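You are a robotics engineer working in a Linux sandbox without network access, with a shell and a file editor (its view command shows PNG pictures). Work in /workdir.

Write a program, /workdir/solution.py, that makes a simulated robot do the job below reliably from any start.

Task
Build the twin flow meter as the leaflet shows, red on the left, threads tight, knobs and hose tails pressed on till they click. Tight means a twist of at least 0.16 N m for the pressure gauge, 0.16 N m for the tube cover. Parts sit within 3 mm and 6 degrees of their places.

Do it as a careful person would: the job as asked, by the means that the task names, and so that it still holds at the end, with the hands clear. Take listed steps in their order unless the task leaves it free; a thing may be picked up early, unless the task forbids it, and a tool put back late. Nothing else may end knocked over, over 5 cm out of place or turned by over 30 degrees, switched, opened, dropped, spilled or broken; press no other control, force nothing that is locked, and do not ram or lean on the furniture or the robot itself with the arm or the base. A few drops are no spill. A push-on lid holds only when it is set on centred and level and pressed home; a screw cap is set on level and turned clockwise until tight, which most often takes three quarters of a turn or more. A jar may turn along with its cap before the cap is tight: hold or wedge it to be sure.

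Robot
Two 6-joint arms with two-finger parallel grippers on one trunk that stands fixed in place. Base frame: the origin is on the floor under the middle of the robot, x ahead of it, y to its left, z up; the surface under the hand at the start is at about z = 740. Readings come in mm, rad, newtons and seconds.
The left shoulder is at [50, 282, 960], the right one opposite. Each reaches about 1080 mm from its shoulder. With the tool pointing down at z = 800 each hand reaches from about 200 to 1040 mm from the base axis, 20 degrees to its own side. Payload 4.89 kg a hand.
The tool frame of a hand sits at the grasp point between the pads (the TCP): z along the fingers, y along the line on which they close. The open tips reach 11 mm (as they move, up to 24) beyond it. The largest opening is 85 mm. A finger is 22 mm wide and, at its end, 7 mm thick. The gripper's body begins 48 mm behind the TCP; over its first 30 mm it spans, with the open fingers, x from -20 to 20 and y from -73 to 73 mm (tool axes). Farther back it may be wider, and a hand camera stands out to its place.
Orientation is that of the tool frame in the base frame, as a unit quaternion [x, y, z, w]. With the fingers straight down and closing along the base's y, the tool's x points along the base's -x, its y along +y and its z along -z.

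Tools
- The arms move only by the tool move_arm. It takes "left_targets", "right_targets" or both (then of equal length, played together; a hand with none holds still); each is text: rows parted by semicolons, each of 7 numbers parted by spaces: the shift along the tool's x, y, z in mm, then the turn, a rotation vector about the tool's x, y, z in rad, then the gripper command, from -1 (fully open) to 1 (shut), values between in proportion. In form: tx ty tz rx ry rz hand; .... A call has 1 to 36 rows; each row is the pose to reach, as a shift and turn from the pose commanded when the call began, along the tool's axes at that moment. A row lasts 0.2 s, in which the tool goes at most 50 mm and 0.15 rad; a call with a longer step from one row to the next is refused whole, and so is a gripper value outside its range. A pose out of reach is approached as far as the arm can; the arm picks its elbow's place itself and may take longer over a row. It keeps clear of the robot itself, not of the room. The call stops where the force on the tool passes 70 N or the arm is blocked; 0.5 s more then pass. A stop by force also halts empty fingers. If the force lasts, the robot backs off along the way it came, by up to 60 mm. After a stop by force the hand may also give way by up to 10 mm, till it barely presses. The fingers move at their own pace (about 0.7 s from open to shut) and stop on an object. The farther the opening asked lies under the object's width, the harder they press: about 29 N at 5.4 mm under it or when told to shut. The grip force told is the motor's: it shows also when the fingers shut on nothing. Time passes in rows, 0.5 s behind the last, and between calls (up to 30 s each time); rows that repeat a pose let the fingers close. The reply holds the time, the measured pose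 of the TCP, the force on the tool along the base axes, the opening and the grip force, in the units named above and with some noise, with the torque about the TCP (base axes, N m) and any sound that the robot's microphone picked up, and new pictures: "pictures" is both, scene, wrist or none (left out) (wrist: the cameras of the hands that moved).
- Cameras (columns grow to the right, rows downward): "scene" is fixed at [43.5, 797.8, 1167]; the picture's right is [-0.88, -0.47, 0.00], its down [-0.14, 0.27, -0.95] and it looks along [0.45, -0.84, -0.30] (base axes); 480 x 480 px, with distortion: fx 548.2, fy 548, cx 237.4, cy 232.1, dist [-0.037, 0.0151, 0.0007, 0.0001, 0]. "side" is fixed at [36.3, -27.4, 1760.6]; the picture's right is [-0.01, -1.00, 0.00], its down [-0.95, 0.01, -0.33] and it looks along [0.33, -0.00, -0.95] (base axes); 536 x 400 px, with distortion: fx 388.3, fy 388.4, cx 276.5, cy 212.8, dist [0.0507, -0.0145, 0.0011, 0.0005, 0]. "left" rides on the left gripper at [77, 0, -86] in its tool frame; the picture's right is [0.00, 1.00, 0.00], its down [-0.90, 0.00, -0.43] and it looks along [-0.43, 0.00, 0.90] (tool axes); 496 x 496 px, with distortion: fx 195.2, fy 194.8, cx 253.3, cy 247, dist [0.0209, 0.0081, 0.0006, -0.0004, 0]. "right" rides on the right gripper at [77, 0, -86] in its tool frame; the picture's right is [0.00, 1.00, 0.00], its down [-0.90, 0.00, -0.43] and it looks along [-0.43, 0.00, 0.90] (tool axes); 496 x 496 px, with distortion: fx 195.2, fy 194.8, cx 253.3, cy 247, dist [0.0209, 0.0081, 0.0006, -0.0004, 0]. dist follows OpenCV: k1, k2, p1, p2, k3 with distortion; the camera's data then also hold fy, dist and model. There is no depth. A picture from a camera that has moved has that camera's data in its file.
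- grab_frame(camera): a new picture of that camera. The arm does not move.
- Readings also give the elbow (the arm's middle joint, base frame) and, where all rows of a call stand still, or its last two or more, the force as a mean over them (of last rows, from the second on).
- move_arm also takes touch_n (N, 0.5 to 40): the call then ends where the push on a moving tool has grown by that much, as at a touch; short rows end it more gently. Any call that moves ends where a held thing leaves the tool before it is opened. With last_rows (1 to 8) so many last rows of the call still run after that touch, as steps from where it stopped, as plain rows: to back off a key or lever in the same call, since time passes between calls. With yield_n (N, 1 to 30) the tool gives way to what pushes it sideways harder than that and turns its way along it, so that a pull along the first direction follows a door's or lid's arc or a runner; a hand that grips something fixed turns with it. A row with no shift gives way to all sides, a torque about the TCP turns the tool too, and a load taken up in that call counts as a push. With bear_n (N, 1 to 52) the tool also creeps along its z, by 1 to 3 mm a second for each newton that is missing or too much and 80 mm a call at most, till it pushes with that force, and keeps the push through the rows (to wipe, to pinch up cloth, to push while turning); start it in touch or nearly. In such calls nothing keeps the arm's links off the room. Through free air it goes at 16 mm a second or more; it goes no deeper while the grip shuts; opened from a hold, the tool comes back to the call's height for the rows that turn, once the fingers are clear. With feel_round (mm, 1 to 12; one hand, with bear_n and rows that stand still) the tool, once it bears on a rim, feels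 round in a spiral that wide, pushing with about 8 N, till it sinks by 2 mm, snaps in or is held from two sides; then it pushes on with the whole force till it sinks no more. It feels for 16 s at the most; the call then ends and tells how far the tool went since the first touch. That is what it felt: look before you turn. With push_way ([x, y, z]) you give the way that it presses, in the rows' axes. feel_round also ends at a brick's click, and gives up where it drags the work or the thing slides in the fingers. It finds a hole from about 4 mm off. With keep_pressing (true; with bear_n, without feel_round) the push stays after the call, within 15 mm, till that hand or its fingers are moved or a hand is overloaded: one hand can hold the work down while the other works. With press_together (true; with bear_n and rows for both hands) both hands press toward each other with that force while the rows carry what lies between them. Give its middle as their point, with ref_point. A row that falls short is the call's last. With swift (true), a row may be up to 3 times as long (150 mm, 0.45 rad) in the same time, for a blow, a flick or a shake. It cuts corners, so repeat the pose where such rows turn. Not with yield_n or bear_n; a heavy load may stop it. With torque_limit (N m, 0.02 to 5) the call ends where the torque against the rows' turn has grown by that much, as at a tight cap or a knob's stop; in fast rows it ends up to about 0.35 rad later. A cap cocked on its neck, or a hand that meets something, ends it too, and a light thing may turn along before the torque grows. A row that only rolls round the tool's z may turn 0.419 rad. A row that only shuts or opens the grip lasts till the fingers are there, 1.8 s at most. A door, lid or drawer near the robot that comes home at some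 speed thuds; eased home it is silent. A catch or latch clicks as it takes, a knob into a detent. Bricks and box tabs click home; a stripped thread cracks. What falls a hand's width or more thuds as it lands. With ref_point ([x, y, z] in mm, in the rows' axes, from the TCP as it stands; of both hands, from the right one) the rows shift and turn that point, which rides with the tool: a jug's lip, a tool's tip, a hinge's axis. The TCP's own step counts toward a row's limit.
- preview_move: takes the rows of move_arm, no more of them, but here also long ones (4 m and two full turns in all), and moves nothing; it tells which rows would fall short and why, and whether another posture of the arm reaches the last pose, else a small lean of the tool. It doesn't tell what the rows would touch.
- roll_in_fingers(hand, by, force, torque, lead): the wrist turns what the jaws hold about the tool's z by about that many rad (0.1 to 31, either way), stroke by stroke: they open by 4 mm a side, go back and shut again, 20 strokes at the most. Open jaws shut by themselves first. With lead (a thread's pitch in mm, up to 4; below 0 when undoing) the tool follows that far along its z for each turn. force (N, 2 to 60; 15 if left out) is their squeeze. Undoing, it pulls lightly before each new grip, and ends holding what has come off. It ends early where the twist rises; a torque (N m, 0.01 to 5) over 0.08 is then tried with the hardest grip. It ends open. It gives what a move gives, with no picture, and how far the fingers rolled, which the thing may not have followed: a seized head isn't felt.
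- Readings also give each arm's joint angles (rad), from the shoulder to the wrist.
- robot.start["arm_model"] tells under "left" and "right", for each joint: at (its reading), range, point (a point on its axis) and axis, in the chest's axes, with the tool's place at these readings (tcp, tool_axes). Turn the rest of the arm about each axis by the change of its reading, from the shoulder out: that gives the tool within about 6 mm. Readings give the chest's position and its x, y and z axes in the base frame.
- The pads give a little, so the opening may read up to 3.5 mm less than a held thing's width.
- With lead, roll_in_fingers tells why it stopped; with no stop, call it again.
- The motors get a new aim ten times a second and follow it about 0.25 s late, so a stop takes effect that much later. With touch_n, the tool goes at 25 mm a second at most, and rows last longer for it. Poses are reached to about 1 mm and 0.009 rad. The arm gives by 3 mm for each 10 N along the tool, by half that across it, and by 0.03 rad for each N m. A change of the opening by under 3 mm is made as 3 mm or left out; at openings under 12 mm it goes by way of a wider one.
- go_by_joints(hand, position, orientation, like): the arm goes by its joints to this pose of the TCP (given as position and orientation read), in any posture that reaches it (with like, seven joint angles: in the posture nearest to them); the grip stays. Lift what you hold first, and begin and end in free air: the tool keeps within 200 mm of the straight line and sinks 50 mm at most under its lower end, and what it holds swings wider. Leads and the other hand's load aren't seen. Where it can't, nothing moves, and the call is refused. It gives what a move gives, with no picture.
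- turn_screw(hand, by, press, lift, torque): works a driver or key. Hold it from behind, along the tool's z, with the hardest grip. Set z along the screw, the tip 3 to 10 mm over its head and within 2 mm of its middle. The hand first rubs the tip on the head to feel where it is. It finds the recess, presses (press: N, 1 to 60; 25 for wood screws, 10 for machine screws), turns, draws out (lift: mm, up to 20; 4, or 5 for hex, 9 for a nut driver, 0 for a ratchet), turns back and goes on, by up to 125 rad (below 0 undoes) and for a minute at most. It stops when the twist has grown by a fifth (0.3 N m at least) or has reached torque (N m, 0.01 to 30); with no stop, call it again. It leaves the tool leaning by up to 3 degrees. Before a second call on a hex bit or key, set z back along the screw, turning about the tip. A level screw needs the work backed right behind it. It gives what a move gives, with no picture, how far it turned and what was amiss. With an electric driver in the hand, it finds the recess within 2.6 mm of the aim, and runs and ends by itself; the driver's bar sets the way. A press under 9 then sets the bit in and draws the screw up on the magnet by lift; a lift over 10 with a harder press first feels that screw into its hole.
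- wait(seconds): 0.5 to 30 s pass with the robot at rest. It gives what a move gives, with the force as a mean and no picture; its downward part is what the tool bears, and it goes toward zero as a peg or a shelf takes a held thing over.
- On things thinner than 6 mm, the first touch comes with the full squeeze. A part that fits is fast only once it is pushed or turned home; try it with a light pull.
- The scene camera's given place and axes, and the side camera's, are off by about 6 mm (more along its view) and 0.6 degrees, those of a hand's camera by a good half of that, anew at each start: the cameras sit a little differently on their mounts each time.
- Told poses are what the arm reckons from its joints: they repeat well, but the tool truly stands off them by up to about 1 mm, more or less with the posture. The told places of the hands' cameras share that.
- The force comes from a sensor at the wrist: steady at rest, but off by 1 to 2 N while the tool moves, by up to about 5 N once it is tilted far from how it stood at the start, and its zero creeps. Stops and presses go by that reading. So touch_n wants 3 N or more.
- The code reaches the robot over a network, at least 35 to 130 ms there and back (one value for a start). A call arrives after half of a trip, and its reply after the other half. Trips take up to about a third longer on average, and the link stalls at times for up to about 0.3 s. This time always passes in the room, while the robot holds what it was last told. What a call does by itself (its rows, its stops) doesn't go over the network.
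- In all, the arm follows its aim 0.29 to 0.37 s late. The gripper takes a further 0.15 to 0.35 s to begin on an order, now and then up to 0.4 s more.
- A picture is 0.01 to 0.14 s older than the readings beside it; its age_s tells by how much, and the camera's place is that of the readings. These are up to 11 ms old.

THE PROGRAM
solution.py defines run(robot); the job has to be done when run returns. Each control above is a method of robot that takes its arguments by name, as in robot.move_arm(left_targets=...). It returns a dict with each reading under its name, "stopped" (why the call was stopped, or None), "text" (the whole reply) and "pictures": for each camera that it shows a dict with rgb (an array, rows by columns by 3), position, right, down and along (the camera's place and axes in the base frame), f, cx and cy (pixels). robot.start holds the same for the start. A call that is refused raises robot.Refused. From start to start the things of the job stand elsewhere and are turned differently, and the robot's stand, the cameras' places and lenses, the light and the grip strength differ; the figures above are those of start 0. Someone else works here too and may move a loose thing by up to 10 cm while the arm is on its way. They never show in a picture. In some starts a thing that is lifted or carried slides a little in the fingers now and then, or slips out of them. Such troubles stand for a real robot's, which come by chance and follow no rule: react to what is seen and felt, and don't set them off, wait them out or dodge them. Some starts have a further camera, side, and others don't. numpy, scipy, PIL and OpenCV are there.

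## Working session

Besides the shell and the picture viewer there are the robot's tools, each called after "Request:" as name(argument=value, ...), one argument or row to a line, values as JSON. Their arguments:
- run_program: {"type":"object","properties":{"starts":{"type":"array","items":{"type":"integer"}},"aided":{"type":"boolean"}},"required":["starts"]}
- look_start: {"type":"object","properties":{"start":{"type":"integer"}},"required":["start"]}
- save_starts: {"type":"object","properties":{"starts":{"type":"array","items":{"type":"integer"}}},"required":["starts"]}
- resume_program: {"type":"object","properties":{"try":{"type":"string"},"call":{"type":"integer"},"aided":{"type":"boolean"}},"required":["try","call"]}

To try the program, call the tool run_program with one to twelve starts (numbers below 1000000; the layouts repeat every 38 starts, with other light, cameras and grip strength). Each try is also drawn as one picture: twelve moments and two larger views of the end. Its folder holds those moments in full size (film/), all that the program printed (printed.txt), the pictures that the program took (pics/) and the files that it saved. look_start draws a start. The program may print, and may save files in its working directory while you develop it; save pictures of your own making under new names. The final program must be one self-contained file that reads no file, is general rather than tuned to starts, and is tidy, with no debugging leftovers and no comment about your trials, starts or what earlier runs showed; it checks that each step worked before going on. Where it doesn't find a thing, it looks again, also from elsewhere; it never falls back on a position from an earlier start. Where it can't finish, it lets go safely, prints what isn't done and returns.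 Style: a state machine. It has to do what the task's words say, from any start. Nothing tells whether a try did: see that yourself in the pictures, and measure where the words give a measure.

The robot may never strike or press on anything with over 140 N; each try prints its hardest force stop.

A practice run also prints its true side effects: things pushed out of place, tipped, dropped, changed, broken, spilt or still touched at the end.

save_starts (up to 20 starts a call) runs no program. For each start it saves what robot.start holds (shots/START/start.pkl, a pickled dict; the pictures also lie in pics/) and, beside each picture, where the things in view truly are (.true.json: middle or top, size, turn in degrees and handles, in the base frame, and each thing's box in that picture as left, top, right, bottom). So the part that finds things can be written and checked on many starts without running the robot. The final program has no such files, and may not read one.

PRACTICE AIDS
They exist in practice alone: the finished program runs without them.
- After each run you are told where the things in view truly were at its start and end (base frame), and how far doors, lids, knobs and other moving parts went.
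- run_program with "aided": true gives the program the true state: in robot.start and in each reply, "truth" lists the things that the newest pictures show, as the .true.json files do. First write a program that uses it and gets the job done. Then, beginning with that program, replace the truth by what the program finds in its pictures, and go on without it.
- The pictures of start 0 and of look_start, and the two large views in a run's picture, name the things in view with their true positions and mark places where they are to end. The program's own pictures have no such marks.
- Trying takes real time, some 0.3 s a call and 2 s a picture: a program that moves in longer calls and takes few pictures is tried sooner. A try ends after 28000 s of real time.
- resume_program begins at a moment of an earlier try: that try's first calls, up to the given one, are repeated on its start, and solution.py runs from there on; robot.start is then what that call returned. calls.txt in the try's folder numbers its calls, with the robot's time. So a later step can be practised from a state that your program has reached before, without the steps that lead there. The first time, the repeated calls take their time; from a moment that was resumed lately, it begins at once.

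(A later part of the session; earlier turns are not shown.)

Request:
run_program(
  starts=[266,267,268,269,270,271,272,273,274,275],
  aided=false,
)

```text
start 266: the program ran to its end; ended at 585 s after 447 calls; force stops 0; side effects: none; picture: runs/024_start266/film.png
truly, at the start (base frame, mm): sintered filter middle [298.0, 166.0, 749.0], turned -59.0 degrees; flow tube middle [448.0, 60.0, 792.0], turned -90.0 degrees; red float middle [211.0, -204.0, 749.0], turned -134.0 degrees; flow tube middle [448.0, -160.0, 792.0], turned -90.0 degrees; green float middle [262.0, 120.0, 759.0], turned -111.0 degrees; pressure gauge middle [451.0, 4.0, 771.0], turned -7.0 degrees; tube cover middle [440.0, 125.0, 801.0], turned -90.0 degrees; red valve knob middle [317.0, -209.0, 759.0], turned -118.0 degrees; hose tail middle [354.0, 96.0, 758.0], turned 136.0 degrees; tube cover middle [235.0, -68.0, 768.0], turned 26.0 degrees; green valve knob middle [238.0, 8.0, 759.0], turned 107.0 degrees; hose tail middle [437.0, -96.0, 758.0], turned -70.0 degrees; light wall switch middle [686.0, 70.0, 1148.0], turned to 8.0 degrees (shut -8.0, open 8.0); torch leaflet middle [592.0, 385.0, 873.0], turned -90.0 degrees; wire liner middle [440.0, 280.0, 794.0], turned -90.0 degrees; push-on nozzle middle [430.0, 210.0, 780.0], turned -90.0 degrees
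truly, at the end (base frame, mm): flow tube middle [344.0, 16.0, 828.0], turned -106.0 degrees; red float middle [345.0, 16.0, 817.0], turned -113.0 degrees; flow tube middle [343.0, -116.0, 828.0], turned -75.0 degrees; green float middle [343.0, -117.0, 817.0], turned -101.0 degrees; pressure gauge middle [340.0, -50.0, 827.0], turned -16.0 degrees; tube cover middle [344.0, 16.0, 838.0], turned -99.0 degrees; red valve knob middle [292.0, -5.0, 803.0], turned -88.0 degrees; hose tail middle [291.0, -138.0, 811.0], turned -137.0 degrees; tube cover middle [343.0, -116.0, 838.0], turned 114.0 degrees; green valve knob middle [291.0, -95.0, 803.0], turned 135.0 degrees; hose tail middle [292.0, 38.0, 811.0], turned -121.0 degrees; retaining knob middle [323.0, -423.0, 836.0], turned -90.0 degrees; retaining knob middle [323.0, -507.0, 836.0], turned -90.0 degrees; rusty drive roll middle [323.0, -423.0, 815.0], turned -90.0 degrees; wire drive leaflet middle [592.0, -485.0, 873.0], turned -90.0 degrees; torch neck middle [400.0, 500.0, 805.0], turned -90.0 degrees
truly, parts that move: light wall switch turns from -8 (shut) to 8 (open) degrees: 8 at the start, 8 to 8 on the way, 8 at the end
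The flow meter is built.

start 267: the program ran to its end; ended at 608 s after 432 calls; force stops 0; side effects: none; picture: runs/024_start267/film.png
truly, at the start (base frame, mm): sintered filter middle [279.0, 148.0, 749.0], turned -150.0 degrees; flow tube middle [498.0, 210.0, 792.0], turned -90.0 degrees; red float middle [295.0, 55.0, 759.0], turned -91.0 degrees; flow tube middle [498.0, -10.0, 792.0], turned -90.0 degrees; green float middle [457.0, 405.0, 759.0], turned -134.0 degrees; pressure gauge middle [498.0, 47.0, 771.0], turned -42.0 degrees; tube cover middle [490.0, 275.0, 801.0], turned -90.0 degrees; red valve knob middle [276.0, 18.0, 755.0], turned 178.0 degrees; hose tail middle [376.0, 256.0, 758.0], turned 51.0 degrees; tube cover middle [490.0, -75.0, 801.0], turned -90.0 degrees; green valve knob middle [273.0, 208.0, 754.0], turned -138.0 degrees; hose tail middle [398.0, -47.0, 758.0], turned 112.0 degrees; room light switch middle [736.0, 420.0, 1148.0], turned to 8.0 degrees (shut -8.0, open 8.0); torch leaflet middle [641.0, 535.0, 873.0], turned -90.0 degrees; wire liner middle [490.0, 430.0, 794.0], turned -90.0 degrees; light wall switch middle [736.0, 220.0, 1148.0], turned to 8.0 degrees (shut -8.0, open 8.0)
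truly, at the end (base frame, mm): flow tube middle [393.0, 35.0, 828.0], turned -119.0 degrees; red float middle [395.0, 167.0, 817.0], turned -81.0 degrees; flow tube middle [396.0, 167.0, 828.0], turned -75.0 degrees; green float middle [392.0, 35.0, 817.0], turned 158.0 degrees; pressure gauge middle [390.0, 101.0, 827.0], turned -92.0 degrees; tube cover middle [395.0, 167.0, 838.0], turned -101.0 degrees; red valve knob middle [343.0, 147.0, 803.0], turned 120.0 degrees; hose tail middle [344.0, 190.0, 811.0], turned 176.0 degrees; tube cover middle [393.0, 35.0, 838.0], turned -66.0 degrees; green valve knob middle [342.0, 57.0, 803.0], turned 150.0 degrees; hose tail middle [341.0, 14.0, 811.0], turned -89.0 degrees; wire liner middle [490.0, 430.0, 794.0], turned -90.0 degrees; retaining knob middle [373.0, -357.0, 836.0], turned -90.0 degrees; torch leaflet middle [641.0, 535.0, 873.0], turned -90.0 degrees; push-on nozzle middle [480.0, 360.0, 780.0], turned -90.0 degrees; burnt drive roll middle [373.0, -357.0, 815.0], turned -90.0 degrees
truly, parts that move: room light switch turns from -8 (shut) to 8 (open) degrees: 8 at the start, 8 to 8 on the way, 8 at the end; light wall switch turns from -8 (shut) to 8 (open) degrees: 8 at the start, 8 to 8 on the way, 8 at the end
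seat: the left hose tail did not go in
The flow meter is built.

start 268: the program ran to its end; ended at 610 s after 454 calls; force stops 0; side effects: none; picture: runs/024_start268/film.png
truly, at the start (base frame, mm): sintered filter middle [373.0, 221.0, 759.0], turned 66.0 degrees; flow tube middle [448.0, 160.0, 792.0], turned -90.0 degrees; red float middle [224.0, -63.0, 749.0], turned -78.0 degrees; flow tube middle [448.0, -60.0, 792.0], turned -90.0 degrees; green float middle [232.0, 266.0, 749.0], turned 44.0 degrees; pressure gauge middle [437.0, 16.0, 771.0], turned 7.0 degrees; tube cover middle [440.0, 225.0, 801.0], turned -90.0 degrees; red valve knob middle [296.0, -116.0, 759.0], turned 118.0 degrees; hose tail middle [378.0, 268.0, 754.0], turned 151.0 degrees; tube cover middle [440.0, -125.0, 801.0], turned -90.0 degrees; green valve knob middle [311.0, 187.0, 759.0], turned -105.0 degrees; hose tail middle [358.0, -110.0, 758.0], turned -23.0 degrees; light wall switch middle [686.0, 170.0, 1148.0], turned to 8.0 degrees (shut -8.0, open 8.0); room light switch middle [686.0, 370.0, 1148.0], turned to 8.0 degrees (shut -8.0, open 8.0); flow meter leaflet middle [592.0, 50.0, 873.0], turned -90.0 degrees; wire liner middle [440.0, 380.0, 794.0], turned -90.0 degrees
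truly, at the end (base frame, mm): sintered filter middle [341.0, 50.0, 795.0], turned 20.0 degrees; flow tube middle [345.0, 116.0, 828.0], turned -105.0 degrees; red float middle [344.0, 116.0, 817.0], turned -57.0 degrees; flow tube middle [344.0, -16.0, 828.0], turned -90.0 degrees; green float middle [345.0, -16.0, 817.0], turned 24.0 degrees; pressure gauge middle [340.0, 50.0, 827.0], turned -46.0 degrees; tube cover middle [344.0, -16.0, 838.0], turned -109.0 degrees; red valve knob middle [293.0, 95.0, 803.0], turned 148.0 degrees; hose tail middle [292.0, -38.0, 811.0], turned -121.0 degrees; tube cover middle [345.0, 116.0, 838.0], turned -52.0 degrees; green valve knob middle [292.0, 5.0, 803.0], turned -119.0 degrees; hose tail middle [293.0, 138.0, 811.0], turned -106.0 degrees; retaining knob middle [323.0, -407.0, 836.0], turned -90.0 degrees; wire liner middle [440.0, 380.0, 794.0], turned -90.0 degrees; torch leaflet middle [592.0, 485.0, 873.0], turned -90.0 degrees; burnt drive roll middle [323.0, -407.0, 815.0], turned -90.0 degrees
truly, parts that move: light wall switch turns from -8 (shut) to 8 (open) degrees: 8 at the start, 8 to 8 on the way, 8 at the end; room light switch turns from -8 (shut) to 8 (open) degrees: 8 at the start, 8 to 8 on the way, 8 at the end
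The flow meter is built.

start 269: the program ran to its end; ended at 777 s after 568 calls; force stops 0; side effects: none; picture: runs/024_start269/film.png
truly, at the start (base frame, mm): sintered filter middle [357.0, 161.0, 759.0], turned 100.0 degrees; flow tube middle [498.0, 110.0, 792.0], turned -90.0 degrees; red float middle [287.0, -188.0, 759.0], turned -169.0 degrees; flow tube middle [498.0, -110.0, 792.0], turned -90.0 degrees; green float middle [361.0, 224.0, 749.0], turned 102.0 degrees; pressure gauge middle [495.0, -50.0, 771.0], turned 137.0 degrees; tube cover middle [433.0, 189.0, 768.0], turned 134.0 degrees; red valve knob middle [352.0, -187.0, 759.0], turned -133.0 degrees; hose tail middle [519.0, 181.0, 758.0], turned 87.0 degrees; tube cover middle [447.0, -174.0, 769.0], turned -125.0 degrees; green valve knob middle [302.0, 162.0, 759.0], turned 179.0 degrees; hose tail middle [391.0, -135.0, 758.0], turned 169.0 degrees; room light switch middle [736.0, 320.0, 1148.0], turned to 8.0 degrees (shut -8.0, open 8.0); torch leaflet middle [642.0, 435.0, 873.0], turned -90.0 degrees; wire liner middle [490.0, 330.0, 794.0], turned -90.0 degrees; push-on nozzle middle [480.0, 260.0, 780.0], turned -90.0 degrees
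truly, at the end (base frame, mm): sintered filter middle [390.0, 1.0, 795.0], turned 104.0 degrees; flow tube middle [394.0, -65.0, 828.0], turned -89.0 degrees; red float middle [393.0, 68.0, 817.0], turned -164.0 degrees; flow tube middle [394.0, 67.0, 828.0], turned -74.0 degrees; green float middle [394.0, -65.0, 817.0], turned 19.0 degrees; pressure gauge middle [391.0, 1.0, 827.0], turned 161.0 degrees; tube cover middle [394.0, 67.0, 838.0], turned 138.0 degrees; red valve knob middle [342.0, 46.0, 803.0], turned -147.0 degrees; hose tail middle [343.0, -87.0, 811.0], turned -119.0 degrees; tube cover middle [395.0, -65.0, 838.0], turned -103.0 degrees; green valve knob middle [343.0, -44.0, 803.0], turned 164.0 degrees; hose tail middle [342.0, 89.0, 811.0], turned -104.0 degrees; retaining knob middle [373.0, -457.0, 836.0], turned -90.0 degrees; retaining knob middle [373.0, -373.0, 836.0], turned -90.0 degrees; torch leaflet middle [642.0, 435.0, 873.0], turned -90.0 degrees; wire drive leaflet middle [642.0, -435.0, 873.0], turned -90.0 degrees
truly, parts that move: room light switch turns from -8 (shut) to 8 (open) degrees: 8 at the start, 8 to 8 on the way, 8 at the end
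seat: the part slipped out of the fingers
The flow meter is built.

start 270: the program ran to its end; ended at 677 s after 475 calls; force stops 0; side effects: none; picture: runs/024_start270/film.png
truly, at the start (base frame, mm): sintered filter middle [359.0, 173.0, 759.0], turned -92.0 degrees; flow tube middle [498.0, 110.0, 792.0], turned -90.0 degrees; red float middle [345.0, -132.0, 759.0], turned 160.0 degrees; flow tube middle [498.0, -110.0, 792.0], turned -90.0 degrees; green float middle [452.0, 215.0, 749.0], turned 132.0 degrees; pressure gauge middle [492.0, -24.0, 771.0], turned 163.0 degrees; tube cover middle [306.0, 193.0, 768.0], turned -104.0 degrees; red valve knob middle [271.0, -196.0, 749.0], turned -173.0 degrees; hose tail middle [452.0, 163.0, 758.0], turned 109.0 degrees; tube cover middle [490.0, -175.0, 801.0], turned -90.0 degrees; green valve knob middle [275.0, 72.0, 754.0], turned -74.0 degrees; hose tail middle [399.0, -159.0, 758.0], turned 62.0 degrees; room light switch middle [736.0, 320.0, 1148.0], turned to 8.0 degrees (shut -8.0, open 8.0); torch leaflet middle [642.0, 435.0, 873.0], turned -90.0 degrees; flow meter leaflet middle [642.0, 0.0, 873.0], turned -90.0 degrees; light wall switch middle [736.0, 120.0, 1148.0], turned to 8.0 degrees (shut -8.0, open 8.0)
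truly, at the end (base frame, mm): sintered filter middle [390.0, -1.0, 795.0], turned -101.0 degrees; flow tube middle [395.0, 65.0, 828.0], turned -91.0 degrees; red float middle [395.0, 65.0, 817.0], turned -172.0 degrees; flow tube middle [393.0, -67.0, 828.0], turned -75.0 degrees; green float middle [394.0, -68.0, 817.0], turned 92.0 degrees; pressure gauge middle [390.0, -1.0, 827.0], turned 169.0 degrees; tube cover middle [393.0, -67.0, 838.0], turned -7.0 degrees; red valve knob middle [343.0, 45.0, 803.0], turned -131.0 degrees; hose tail middle [341.0, -88.0, 811.0], turned 104.0 degrees; tube cover middle [395.0, 65.0, 838.0], turned -51.0 degrees; green valve knob middle [341.0, -45.0, 803.0], turned -15.0 degrees; hose tail middle [344.0, 88.0, 811.0], turned -104.0 degrees; retaining knob middle [373.0, -457.0, 836.0], turned -90.0 degrees; retaining knob middle [373.0, -373.0, 836.0], turned -90.0 degrees; wire drive leaflet middle [642.0, -435.0, 873.0], turned -90.0 degrees; burnt drive roll middle [373.0, -457.0, 815.0], turned -90.0 degrees
truly, parts that move: room light switch turns from -8 (shut) to 8 (open) degrees: 8 at the start, 8 to 8 on the way, 8 at the end; light wall switch turns from -8 (shut) to 8 (open) degrees: 8 at the start, 8 to 8 on the way, 8 at the end
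The flow meter is built.

start 271: the program ran to its end; ended at 665 s after 472 calls; force stops 0; side effects: none; picture: runs/024_start271/film.png
truly, at the start (base frame, mm): sintered filter middle [460.0, 169.0, 759.0], turned 69.0 degrees; flow tube middle [498.0, 110.0, 792.0], turned -90.0 degrees; red float middle [273.0, -218.0, 749.0], turned 38.0 degrees; flow tube middle [498.0, -110.0, 792.0], turned -90.0 degrees; green float middle [297.0, 142.0, 759.0], turned 89.0 degrees; pressure gauge middle [483.0, -29.0, 771.0], turned -24.0 degrees; tube cover middle [366.0, 147.0, 769.0], turned 161.0 degrees; red valve knob middle [262.0, -124.0, 753.0], turned -88.0 degrees; hose tail middle [435.0, 225.0, 757.0], turned -90.0 degrees; tube cover middle [490.0, -175.0, 801.0], turned -90.0 degrees; green valve knob middle [330.0, 254.0, 759.0], turned 151.0 degrees; hose tail middle [407.0, -152.0, 758.0], turned -52.0 degrees; room light switch middle [736.0, 320.0, 1148.0], turned to 8.0 degrees (shut -8.0, open 8.0); light wall switch middle [736.0, 120.0, 1148.0], turned to 8.0 degrees (shut -8.0, open 8.0); new drive roll middle [440.0, -261.0, 757.0], turned -56.0 degrees; flow meter leaflet middle [642.0, 0.0, 873.0], turned -90.0 degrees
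truly, at the end (base frame, mm): sintered filter middle [390.0, 0.0, 795.0], turned 74.0 degrees; flow tube middle [396.0, 65.0, 828.0], turned -90.0 degrees; red float middle [396.0, 66.0, 817.0], turned 39.0 degrees; flow tube middle [394.0, -67.0, 828.0], turned -75.0 degrees; green float middle [394.0, -66.0, 817.0], turned 32.0 degrees; pressure gauge middle [391.0, 0.0, 827.0], turned -17.0 degrees; tube cover middle [394.0, -66.0, 838.0], turned -111.0 degrees; red valve knob middle [343.0, 45.0, 803.0], turned 142.0 degrees; hose tail middle [344.0, 88.0, 811.0], turned 113.0 degrees; tube cover middle [396.0, 66.0, 838.0], turned -52.0 degrees; green valve knob middle [342.0, -45.0, 803.0], turned 108.0 degrees; hose tail middle [342.0, -88.0, 811.0], turned 93.0 degrees; retaining knob middle [373.0, -457.0, 836.0], turned -90.0 degrees; retaining knob middle [373.0, -373.0, 836.0], turned -90.0 degrees; wire drive leaflet middle [642.0, -435.0, 873.0], turned -90.0 degrees; torch leaflet middle [642.0, 435.0, 873.0], turned -90.0 degrees
truly, parts that move: room light switch turns from -8 (shut) to 8 (open) degrees: 8 at the start, 8 to 8 on the way, 8 at the end; light wall switch turns from -8 (shut) to 8 (open) degrees: 8 at the start, 8 to 8 on the way, 8 at the end
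pick: the fingers met something on the way in
The flow meter is built.

start 272: the program ran to its end; ended at 619 s after 446 calls; force stops 0; side effects: none; picture: runs/024_start272/film.png
truly, at the start (base frame, mm): sintered filter middle [388.0, -262.0, 759.0], turned -164.0 degrees; flow tube middle [448.0, 10.0, 792.0], turned -90.0 degrees; red float middle [221.0, -76.0, 749.0], turned -135.0 degrees; flow tube middle [448.0, -210.0, 792.0], turned -90.0 degrees; green float middle [332.0, 118.0, 749.0], turned -157.0 degrees; pressure gauge middle [427.0, -84.0, 768.0], turned 15.0 degrees; tube cover middle [268.0, 164.0, 769.0], turned 44.0 degrees; red valve knob middle [224.0, -189.0, 754.0], turned 82.0 degrees; hose tail middle [402.0, 63.0, 758.0], turned 100.0 degrees; tube cover middle [304.0, -275.0, 769.0], turned -43.0 degrees; green valve knob middle [314.0, 49.0, 759.0], turned 134.0 degrees; hose tail middle [434.0, -319.0, 754.0], turned -16.0 degrees; retaining knob middle [323.0, -473.0, 836.0], turned -90.0 degrees; retaining knob middle [323.0, -557.0, 836.0], turned -90.0 degrees; rusty drive roll middle [323.0, -473.0, 815.0], turned -90.0 degrees; burnt drive roll middle [323.0, -557.0, 815.0], turned -90.0 degrees
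truly, at the end (base frame, mm): sintered filter middle [340.0, -100.0, 795.0], turned -130.0 degrees; flow tube middle [345.0, -166.0, 828.0], turned -105.0 degrees; red float middle [343.0, -34.0, 817.0], turned -135.0 degrees; flow tube middle [344.0, -34.0, 828.0], turned -60.0 degrees; green float middle [346.0, -165.0, 817.0], turned 148.0 degrees; pressure gauge middle [340.0, -100.0, 827.0], turned 7.0 degrees; tube cover middle [345.0, -34.0, 838.0], turned 113.0 degrees; red valve knob middle [292.0, -55.0, 803.0], turned 128.0 degrees; hose tail middle [292.0, -188.0, 811.0], turned 90.0 degrees; tube cover middle [344.0, -166.0, 838.0], turned 97.0 degrees; green valve knob middle [292.0, -145.0, 803.0], turned 119.0 degrees; hose tail middle [293.0, -12.0, 811.0], turned -149.0 degrees; retaining knob middle [323.0, -473.0, 836.0], turned -90.0 degrees; torch neck middle [400.0, 450.0, 805.0], turned -90.0 degrees; neck sleeve middle [445.0, 510.0, 784.0], turned -90.0 degrees; rusty drive roll middle [323.0, -473.0, 815.0], turned -90.0 degrees
The flow meter is built.

start 273: the program ran to its end; ended at 544 s after 430 calls; force stops 0; side effects: none; picture: runs/024_start273/film.png
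truly, at the start (base frame, mm): sintered filter middle [344.0, 146.0, 759.0], turned 41.0 degrees; flow tube middle [448.0, 110.0, 792.0], turned -90.0 degrees; red float middle [247.0, 11.0, 759.0], turned -143.0 degrees; flow tube middle [448.0, -110.0, 792.0], turned -90.0 degrees; green float middle [468.0, -47.0, 759.0], turned -94.0 degrees; pressure gauge middle [445.0, 0.0, 775.0], turned -90.0 degrees; tube cover middle [440.0, 175.0, 801.0], turned -90.0 degrees; red valve knob middle [219.0, -139.0, 749.0], turned 23.0 degrees; hose tail middle [380.0, 143.0, 775.0], turned -90.0 degrees; tube cover middle [440.0, -175.0, 801.0], turned -90.0 degrees; green valve knob middle [253.0, 235.0, 759.0], turned -98.0 degrees; hose tail middle [353.0, -153.0, 758.0], turned 159.0 degrees; room light switch middle [686.0, 320.0, 1148.0], turned to 8.0 degrees (shut -8.0, open 8.0); wire liner middle [440.0, 330.0, 794.0], turned -90.0 degrees; push-on nozzle middle [430.0, 260.0, 780.0], turned -90.0 degrees; light wall switch middle [686.0, 120.0, 1148.0], turned to 8.0 degrees (shut -8.0, open 8.0)
truly, at the end (base frame, mm): sintered filter middle [339.0, -1.0, 795.0], turned 40.0 degrees; flow tube middle [346.0, 65.0, 828.0], turned -105.0 degrees; red float middle [345.0, 66.0, 817.0], turned -115.0 degrees; flow tube middle [342.0, -67.0, 828.0], turned -75.0 degrees; green float middle [343.0, -67.0, 817.0], turned -74.0 degrees; pressure gauge middle [340.0, -1.0, 827.0], turned -85.0 degrees; tube cover middle [342.0, -67.0, 838.0], turned -112.0 degrees; red valve knob middle [293.0, 45.0, 803.0], turned 82.0 degrees; hose tail middle [294.0, 88.0, 811.0], turned -107.0 degrees; tube cover middle [345.0, 65.0, 838.0], turned -50.0 degrees; green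 valve knob middle [291.0, -44.0, 803.0], turned -109.0 degrees; hose tail middle [290.0, -87.0, 811.0], turned -120.0 degrees; retaining knob middle [323.0, -457.0, 836.0], turned -90.0 degrees; retaining knob middle [323.0, -373.0, 836.0], turned -90.0 degrees; torch leaflet middle [592.0, 435.0, 873.0], turned -90.0 degrees; wire drive leaflet middle [592.0, -435.0, 873.0], turned -90.0 degrees
truly, parts that move: room light switch turns from -8 (shut) to 8 (open) degrees: 8 at the start, 8 to 8 on the way, 8 at the end; light wall switch turns from -8 (shut) to 8 (open) degrees: 8 at the start, 8 to 8 on the way, 8 at the end
The flow meter is built.

start 274: the program ran to its end; ended at 653 s after 492 calls; force stops 0; side effects: none; picture: runs/024_start274/film.png
truly, at the start (base frame, mm): sintered filter middle [336.0, -216.0, 745.0], turned -2.0 degrees; flow tube middle [548.0, 110.0, 792.0], turned -90.0 degrees; red float middle [517.0, 51.0, 759.0], turned -169.0 degrees; flow tube middle [548.0, -110.0, 792.0], turned -90.0 degrees; green float middle [505.0, 319.0, 759.0], turned -52.0 degrees; pressure gauge middle [540.0, -36.0, 771.0], turned -145.0 degrees; tube cover middle [488.0, 198.0, 769.0], turned -66.0 degrees; red valve knob middle [339.0, -118.0, 759.0], turned -90.0 degrees; hose tail middle [465.0, 126.0, 758.0], turned 7.0 degrees; tube cover middle [558.0, -203.0, 769.0], turned 47.0 degrees; green valve knob middle [312.0, 245.0, 753.0], turned 71.0 degrees; hose tail middle [469.0, -171.0, 758.0], turned 8.0 degrees; push-on nozzle middle [530.0, 260.0, 780.0], turned -90.0 degrees; flow meter leaflet middle [692.0, 0.0, 873.0], turned -90.0 degrees; wire liner middle [540.0, 330.0, 794.0], turned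 -90.0 degrees; retaining knob middle [423.0, -373.0, 836.0], turned -90.0 degrees
truly, at the end (base frame, mm): sintered filter middle [440.0, 0.0, 795.0], turned -121.0 degrees; flow tube middle [445.0, 65.0, 828.0], turned -90.0 degrees; red float middle [444.0, 66.0, 817.0], turned 175.0 degrees; flow tube middle [444.0, -67.0, 828.0], turned -75.0 degrees; green float middle [444.0, -67.0, 817.0], turned -135.0 degrees; pressure gauge middle [440.0, 0.0, 827.0], turned -139.0 degrees; tube cover middle [445.0, 66.0, 838.0], turned 114.0 degrees; red valve knob middle [393.0, 45.0, 803.0], turned -30.0 degrees; hose tail middle [391.0, -88.0, 811.0], turned 104.0 degrees; tube cover middle [444.0, -66.0, 838.0], turned -112.0 degrees; green valve knob middle [392.0, -45.0, 803.0], turned 179.0 degrees; hose tail middle [393.0, 88.0, 811.0], turned -106.0 degrees; retaining knob middle [423.0, -457.0, 836.0], turned -90.0 degrees; retaining knob middle [423.0, -373.0, 836.0], turned -90.0 degrees; wire drive leaflet middle [692.0, -435.0, 873.0], turned -90.0 degrees; torch leaflet middle [692.0, 435.0, 873.0], turned -90.0 degrees
The flow meter is built.

start 275: the program ran to its end; ended at 644 s after 453 calls; force stops 0; side effects: none; picture: runs/024_start275/film.png
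truly, at the start (base frame, mm): sintered filter middle [440.0, -166.0, 745.0], turned 3.0 degrees; flow tube middle [598.0, 160.0, 792.0], turned -90.0 degrees; red float middle [433.0, -107.0, 759.0], turned 34.0 degrees; flow tube middle [598.0, -60.0, 792.0], turned -90.0 degrees; green float middle [371.0, 52.0, 749.0], turned 9.0 degrees; pressure gauge middle [594.0, 13.0, 771.0], turned 115.0 degrees; tube cover middle [412.0, 232.0, 768.0], turned -111.0 degrees; red valve knob middle [490.0, -90.0, 759.0], turned 0.0 degrees; hose tail middle [526.0, 251.0, 758.0], turned 53.0 degrees; tube cover middle [590.0, -125.0, 801.0], turned -90.0 degrees; green valve knob middle [476.0, 193.0, 759.0], turned 177.0 degrees; hose tail middle [530.0, -93.0, 775.0], turned -90.0 degrees; room light switch middle [836.0, 370.0, 1148.0], turned to 8.0 degrees (shut -8.0, open 8.0); retaining knob middle [473.0, -323.0, 836.0], turned -90.0 degrees; rusty drive roll middle [473.0, -323.0, 815.0], turned -90.0 degrees; torch leaflet middle [742.0, 485.0, 873.0], turned -90.0 degrees
truly, at the end (base frame, mm): sintered filter middle [490.0, 50.0, 795.0], turned 95.0 degrees; flow tube middle [495.0, 115.0, 828.0], turned -90.0 degrees; red float middle [495.0, 115.0, 817.0], turned 68.0 degrees; flow tube middle [493.0, -16.0, 828.0], turned -90.0 degrees; green float middle [494.0, -17.0, 817.0], turned 7.0 degrees; pressure gauge middle [490.0, 50.0, 827.0], turned 124.0 degrees; tube cover middle [493.0, -16.0, 838.0], turned -143.0 degrees; red valve knob middle [443.0, 95.0, 803.0], turned 15.0 degrees; hose tail middle [441.0, -38.0, 811.0], turned 104.0 degrees; tube cover middle [495.0, 116.0, 838.0], turned -50.0 degrees; green valve knob middle [442.0,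 5.0, 803.0], turned 147.0 degrees; hose tail middle [443.0, 138.0, 811.0], turned -76.0 degrees; retaining knob middle [473.0, -407.0, 836.0], turned -90.0 degrees; wire liner middle [590.0, 380.0, 794.0], turned -90.0 degrees; torch leaflet middle [742.0, 485.0, 873.0], turned -90.0 degrees; burnt drive roll middle [473.0, -407.0, 815.0], turned -90.0 degrees
truly, parts that move: room light switch turns from -8 (shut) to 8 (open) degrees: 8 at the start, 8 to 8 on the way, 8 at the end
The flow meter is built.
```

```bash
cd /workdir; for s in 267 269 271; do echo "== $s"; grep -n -B14 -A12 TROUBLE runs/024_start$s/log.txt | cut -c1-200 | sed 's/np.float64//g'; done
```

```text
== 267
106-    #109 143.0 l17 [431.0, -0.3, 934.3] w18.4 F[-2.0, 0.0, -0.0] Tz0.21 
107-    #110 145.1 r7 [430.9, -105.0, 1011.5] w22.0 F[-0.0, 0.0, -0.0] Tz0.01 
108-    #111 146.4 r3 [431.7, -58.6, 966.0] w22.0 F[-0.0, 0.0, 1.0] Tz0.02 
109-    #112 148.6 r7 [431.8, -41.2, 947.7] w22.0 F[-0.0, 0.0, 0.0] Tz-0.01 {'touch_n': 4.0}
110-    #113 150.1 r1 [431.9, -41.0, 947.8] w7.2 F[0.0, 1.0, 2.0] Tz0.03 
111-    #114 151.4 l1 [431.1, -0.4, 934.7] w31.0 F[-1.0, -1.0, -1.0] Tz0.17 
112-    #115 152.9 l4 [431.1, 49.5, 984.1] w31.0 F[-2.0, -0.0, -1.0] Tz0.23 
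113-SEAT left hose tail #115 t153 pic35 right
114-    #116 155.2 l7 [500.9, 599.5, 1000.6] w31.0 F[-1.0, -0.0, -0.0] Tz-0.01 
115-    #118 158.0 r10 [341.2, 189.4, 864.3] w7.2 F[0.0, -0.0, 0.0] Tz0.00 
116-  block [368.1, 101.6, 0.2] q0.89
117-  load no truth
118-    #120 159.1 r1 [340.4, 190.9, 859.0] w7.2 F[-0.0, -0.0, 0.0] Tz0.02 
119-    #121 160.4 r8 [340.6, 190.8, 858.4] w7.2 F[-0.0, -0.0, 0.0] Tz0.00 {'touch_n': 4.0} stopped in row 3 (right hand): touch
120:  TROUBLE the left hose tail did not go in
121-RECOVER left hose tail #121 t160 pic36 right
122-    #123 163.9 r6 [340.4, 190.0, 926.0] w7.2 F[-0.0, -0.0, -1.0] Tz-0.02 
123-SEAT left hose tail #123 t164 pic36 right
124-    #125 166.3 r7 [338.4, 102.4, 853.1] w7.2 F[-0.0, 0.0, 0.0] Tz0.00 
125-    #126 168.2 r10 [338.7, 102.4, 842.3] w7.2 F[-0.0, 0.0, 1.0] Tz0.00 {'touch_n': 4.0} stopped in row 6 (right hand): touch
126-    #128 171.2 r10 [340.7, 190.0, 869.2] w7.2 F[0.0, 0.0, 0.0] Tz0.01 
127-  block [368.3, 101.5, 0.2] q0.93
128-  load no truth
129-    #130 172.2 r1 [340.5, 190.1, 863.6] w7.2 F[-1.0, 0.0, 0.0] Tz0.01 
130-    #131 173.8 r7 [340.0, 190.2, 858.1] w7.2 F[-0.0, 0.0, 1.0] Tz-0.01 {'touch_n': 4.0} stopped in row 5 (right hand): touch
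131-    #132 175.2 r6 [340.5, 189.9, 857.9] w7.2 F[0.0, 0.0, 0.0] Tz-0.02 {'touch_n': 8.0} stopped in row 4 (right hand): touch
132-    #133 181.5 r2 [341.4, 191.1, 845.0] w7.2 F[-0.0, -1.0, 2.0] Tz-0.01 {'bear_n': 8, 'feel_round': 4} the right tool went since the first touch: [1.2, 1.2, -12.8] stopped in row 2 (right hand): i
== 269
372-    #356 469.4 r9 [496.1, -600.1, 1002.1] w85.2 F[0.0, 0.0, 0.0] Tz-0.01 
373-  chose left SEAT c23 tilt10 w10+10 [-8.0, 224.0, -37.0]
374-INSPECT right green float #357 t469 pic77 left
375-    #359 471.8 l6 [430.8, 199.3, 916.5] w19.9 F[0.0, 0.0, -1.0] Tz0.01 
376-    #362 473.4 l3 [291.5, 199.3, 916.1] w19.9 F[0.0, -0.0, -0.0] Tz-0.02 
377-    #364 475.4 l5 [361.6, 214.0, 804.4] w19.9 F[-1.0, 0.0, 0.0] Tz-0.02 
378-  seen q0.89 no truth SEAT c23 tilt10 w10+10
379-PICK right green float #366 t475 pic80 left
380-    #367 477.0 l1 [361.0, 215.3, 804.2] w19.9 F[-0.0, -0.0, -0.0] Tz-0.01 
381-    #368 479.0 l6 [361.1, 219.8, 777.1] w19.9 F[0.0, -0.0, -0.0] Tz0.00 {'touch_n': 4.0}
382-    #369 480.6 l1 [361.1, 219.8, 777.1] w10.1 F[0.0, -0.0, -0.0] Tz0.00 
383-    #370 482.0 l3 [361.2, 219.8, 806.8] w10.1 F[-0.0, 0.0, -0.0] Tz-0.05 
384-SEAT right green float #370 t482 pic80 left
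385-    #372 484.6 l15 [373.9, 97.4, 927.9] w0.0 F[0.0, -0.0, -0.0] Tz0.00  heard: thud stopped in row 9 (left hand): the held thing left the tool
386:  TROUBLE the part slipped out of the fingers
387-RECOVER right green float #372 t485 pic80 left
388-    #374 487.7 l1 [373.8, 97.3, 927.9] w12.0 F[0.0, -0.0, 0.0] Tz0.00 
389-    #375 489.3 l4 [371.7, 90.4, 967.5] w12.0 F[-0.0, 0.0, -1.0] Tz-0.02 
390-FIND_BLOCK right green float #375 t489 pic80 left
391-    #376 491.4 l6 [430.7, 149.8, 1049.6] w85.2 F[0.0, -1.0, -1.0] Tz-0.01 
392-    #376 491.4 r6 [429.1, -149.8, 1050.5] w85.2 F[0.0, 0.0, -1.0] Tz-0.01 
393-SURVEY right green float #378 t491 pic82 left
394-    #379 493.3 l3 [384.1, 279.9, 946.6] w85.2 F[0.0, -0.0, -0.0] Tz0.00 
395-    #379 493.3 r3 [384.1, -20.2, 946.1] w85.2 F[1.0, 0.0, -0.0] Tz0.00 
396-    #382 495.1 l3 [384.7, 170.5, 945.5] w85.2 F[0.0, 0.0, -1.0] Tz-0.02 
397-    #382 495.1 r3 [383.7, -129.8, 945.8] w85.2 F[0.0, 1.0, -0.0] Tz0.00 
398-    #385 496.9 l3 [384.1, 60.6, 946.4] w85.2 F[-0.0, -1.0, -1.0] Tz-0.01 
== 271
148-CHECK left hose tail #148 t208 pic39 right
149-    #149 209.5 r2 [343.0, 87.8, 886.9] w85.2 F[-0.0, 0.0, 0.0] Tz0.00 
150-  block [370.8, -0.2, 0.2] q0.90
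151-  seated True no truth
152-CHOOSE right hose tail #150 t210 pic40 right
153-  chose right PASS_ON c50 tilt0 w17+6 [37.0, -152.0, -27.0]
154-INSPECT right hose tail #151 t210 pic40 right
155-    #153 211.8 r5 [478.6, -130.0, 898.9] w23.9 F[-0.0, 1.0, 0.0] Tz-0.02 
156-    #156 213.3 r3 [367.3, -215.0, 899.1] w23.9 F[0.0, 0.0, 0.0] Tz0.02 
157-    #158 215.2 r5 [400.3, -141.4, 813.5] w23.9 F[0.0, 0.0, 0.0] Tz0.01 
158-  seen q0.73 no truth PASS_ON c49 tilt0 w17+6
159-PICK right hose tail #160 t215 pic43 right
160-    #161 216.8 r1 [399.9, -142.7, 812.7] w23.9 F[0.0, 0.0, 0.0] Tz0.02 
161-    #162 219.0 r8 [400.2, -141.3, 787.9] w23.9 F[-1.0, 1.0, 2.0] Tz0.02 {'touch_n': 4.0} stopped in row 8 (right hand): touch
162:  TROUBLE the fingers met something on the way in
163-RECOVER right hose tail #162 t219 pic43 right
164-    #164 222.2 r4 [400.0, -141.4, 828.2] w23.9 F[-0.0, 1.0, 0.0] Tz-0.01 
165-    #165 224.1 r6 [400.3, -141.9, 898.5] w23.9 F[0.0, 1.0, -0.0] Tz0.01 
166-CHOOSE right hose tail #165 t224 pic43 right
167-    #166 226.4 r7 [502.1, -599.0, 1001.9] w23.9 F[-0.0, 1.0, 0.0] Tz0.00 
168-  chose left PASS_ON c50 tilt0 w17+6 [37.0, -152.0, -27.0]
169-INSPECT right hose tail #167 t226 pic43 left
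170-    #169 229.2 l9 [478.5, -130.3, 898.9] w23.2 F[-1.0, 1.0, 0.0] Tz0.01 
171-    #172 231.0 l3 [368.0, -213.8, 900.2] w23.2 F[0.0, -0.0, 1.0] Tz0.00 
172-    #174 232.9 l5 [399.8, -142.4, 812.9] w23.2 F[-0.0, 0.0, 0.0] Tz0.02 
173-  seen q0.69 no truth PASS_ON c48 tilt0 w17+6
174-PICK right hose tail #176 t233 pic46 left
```

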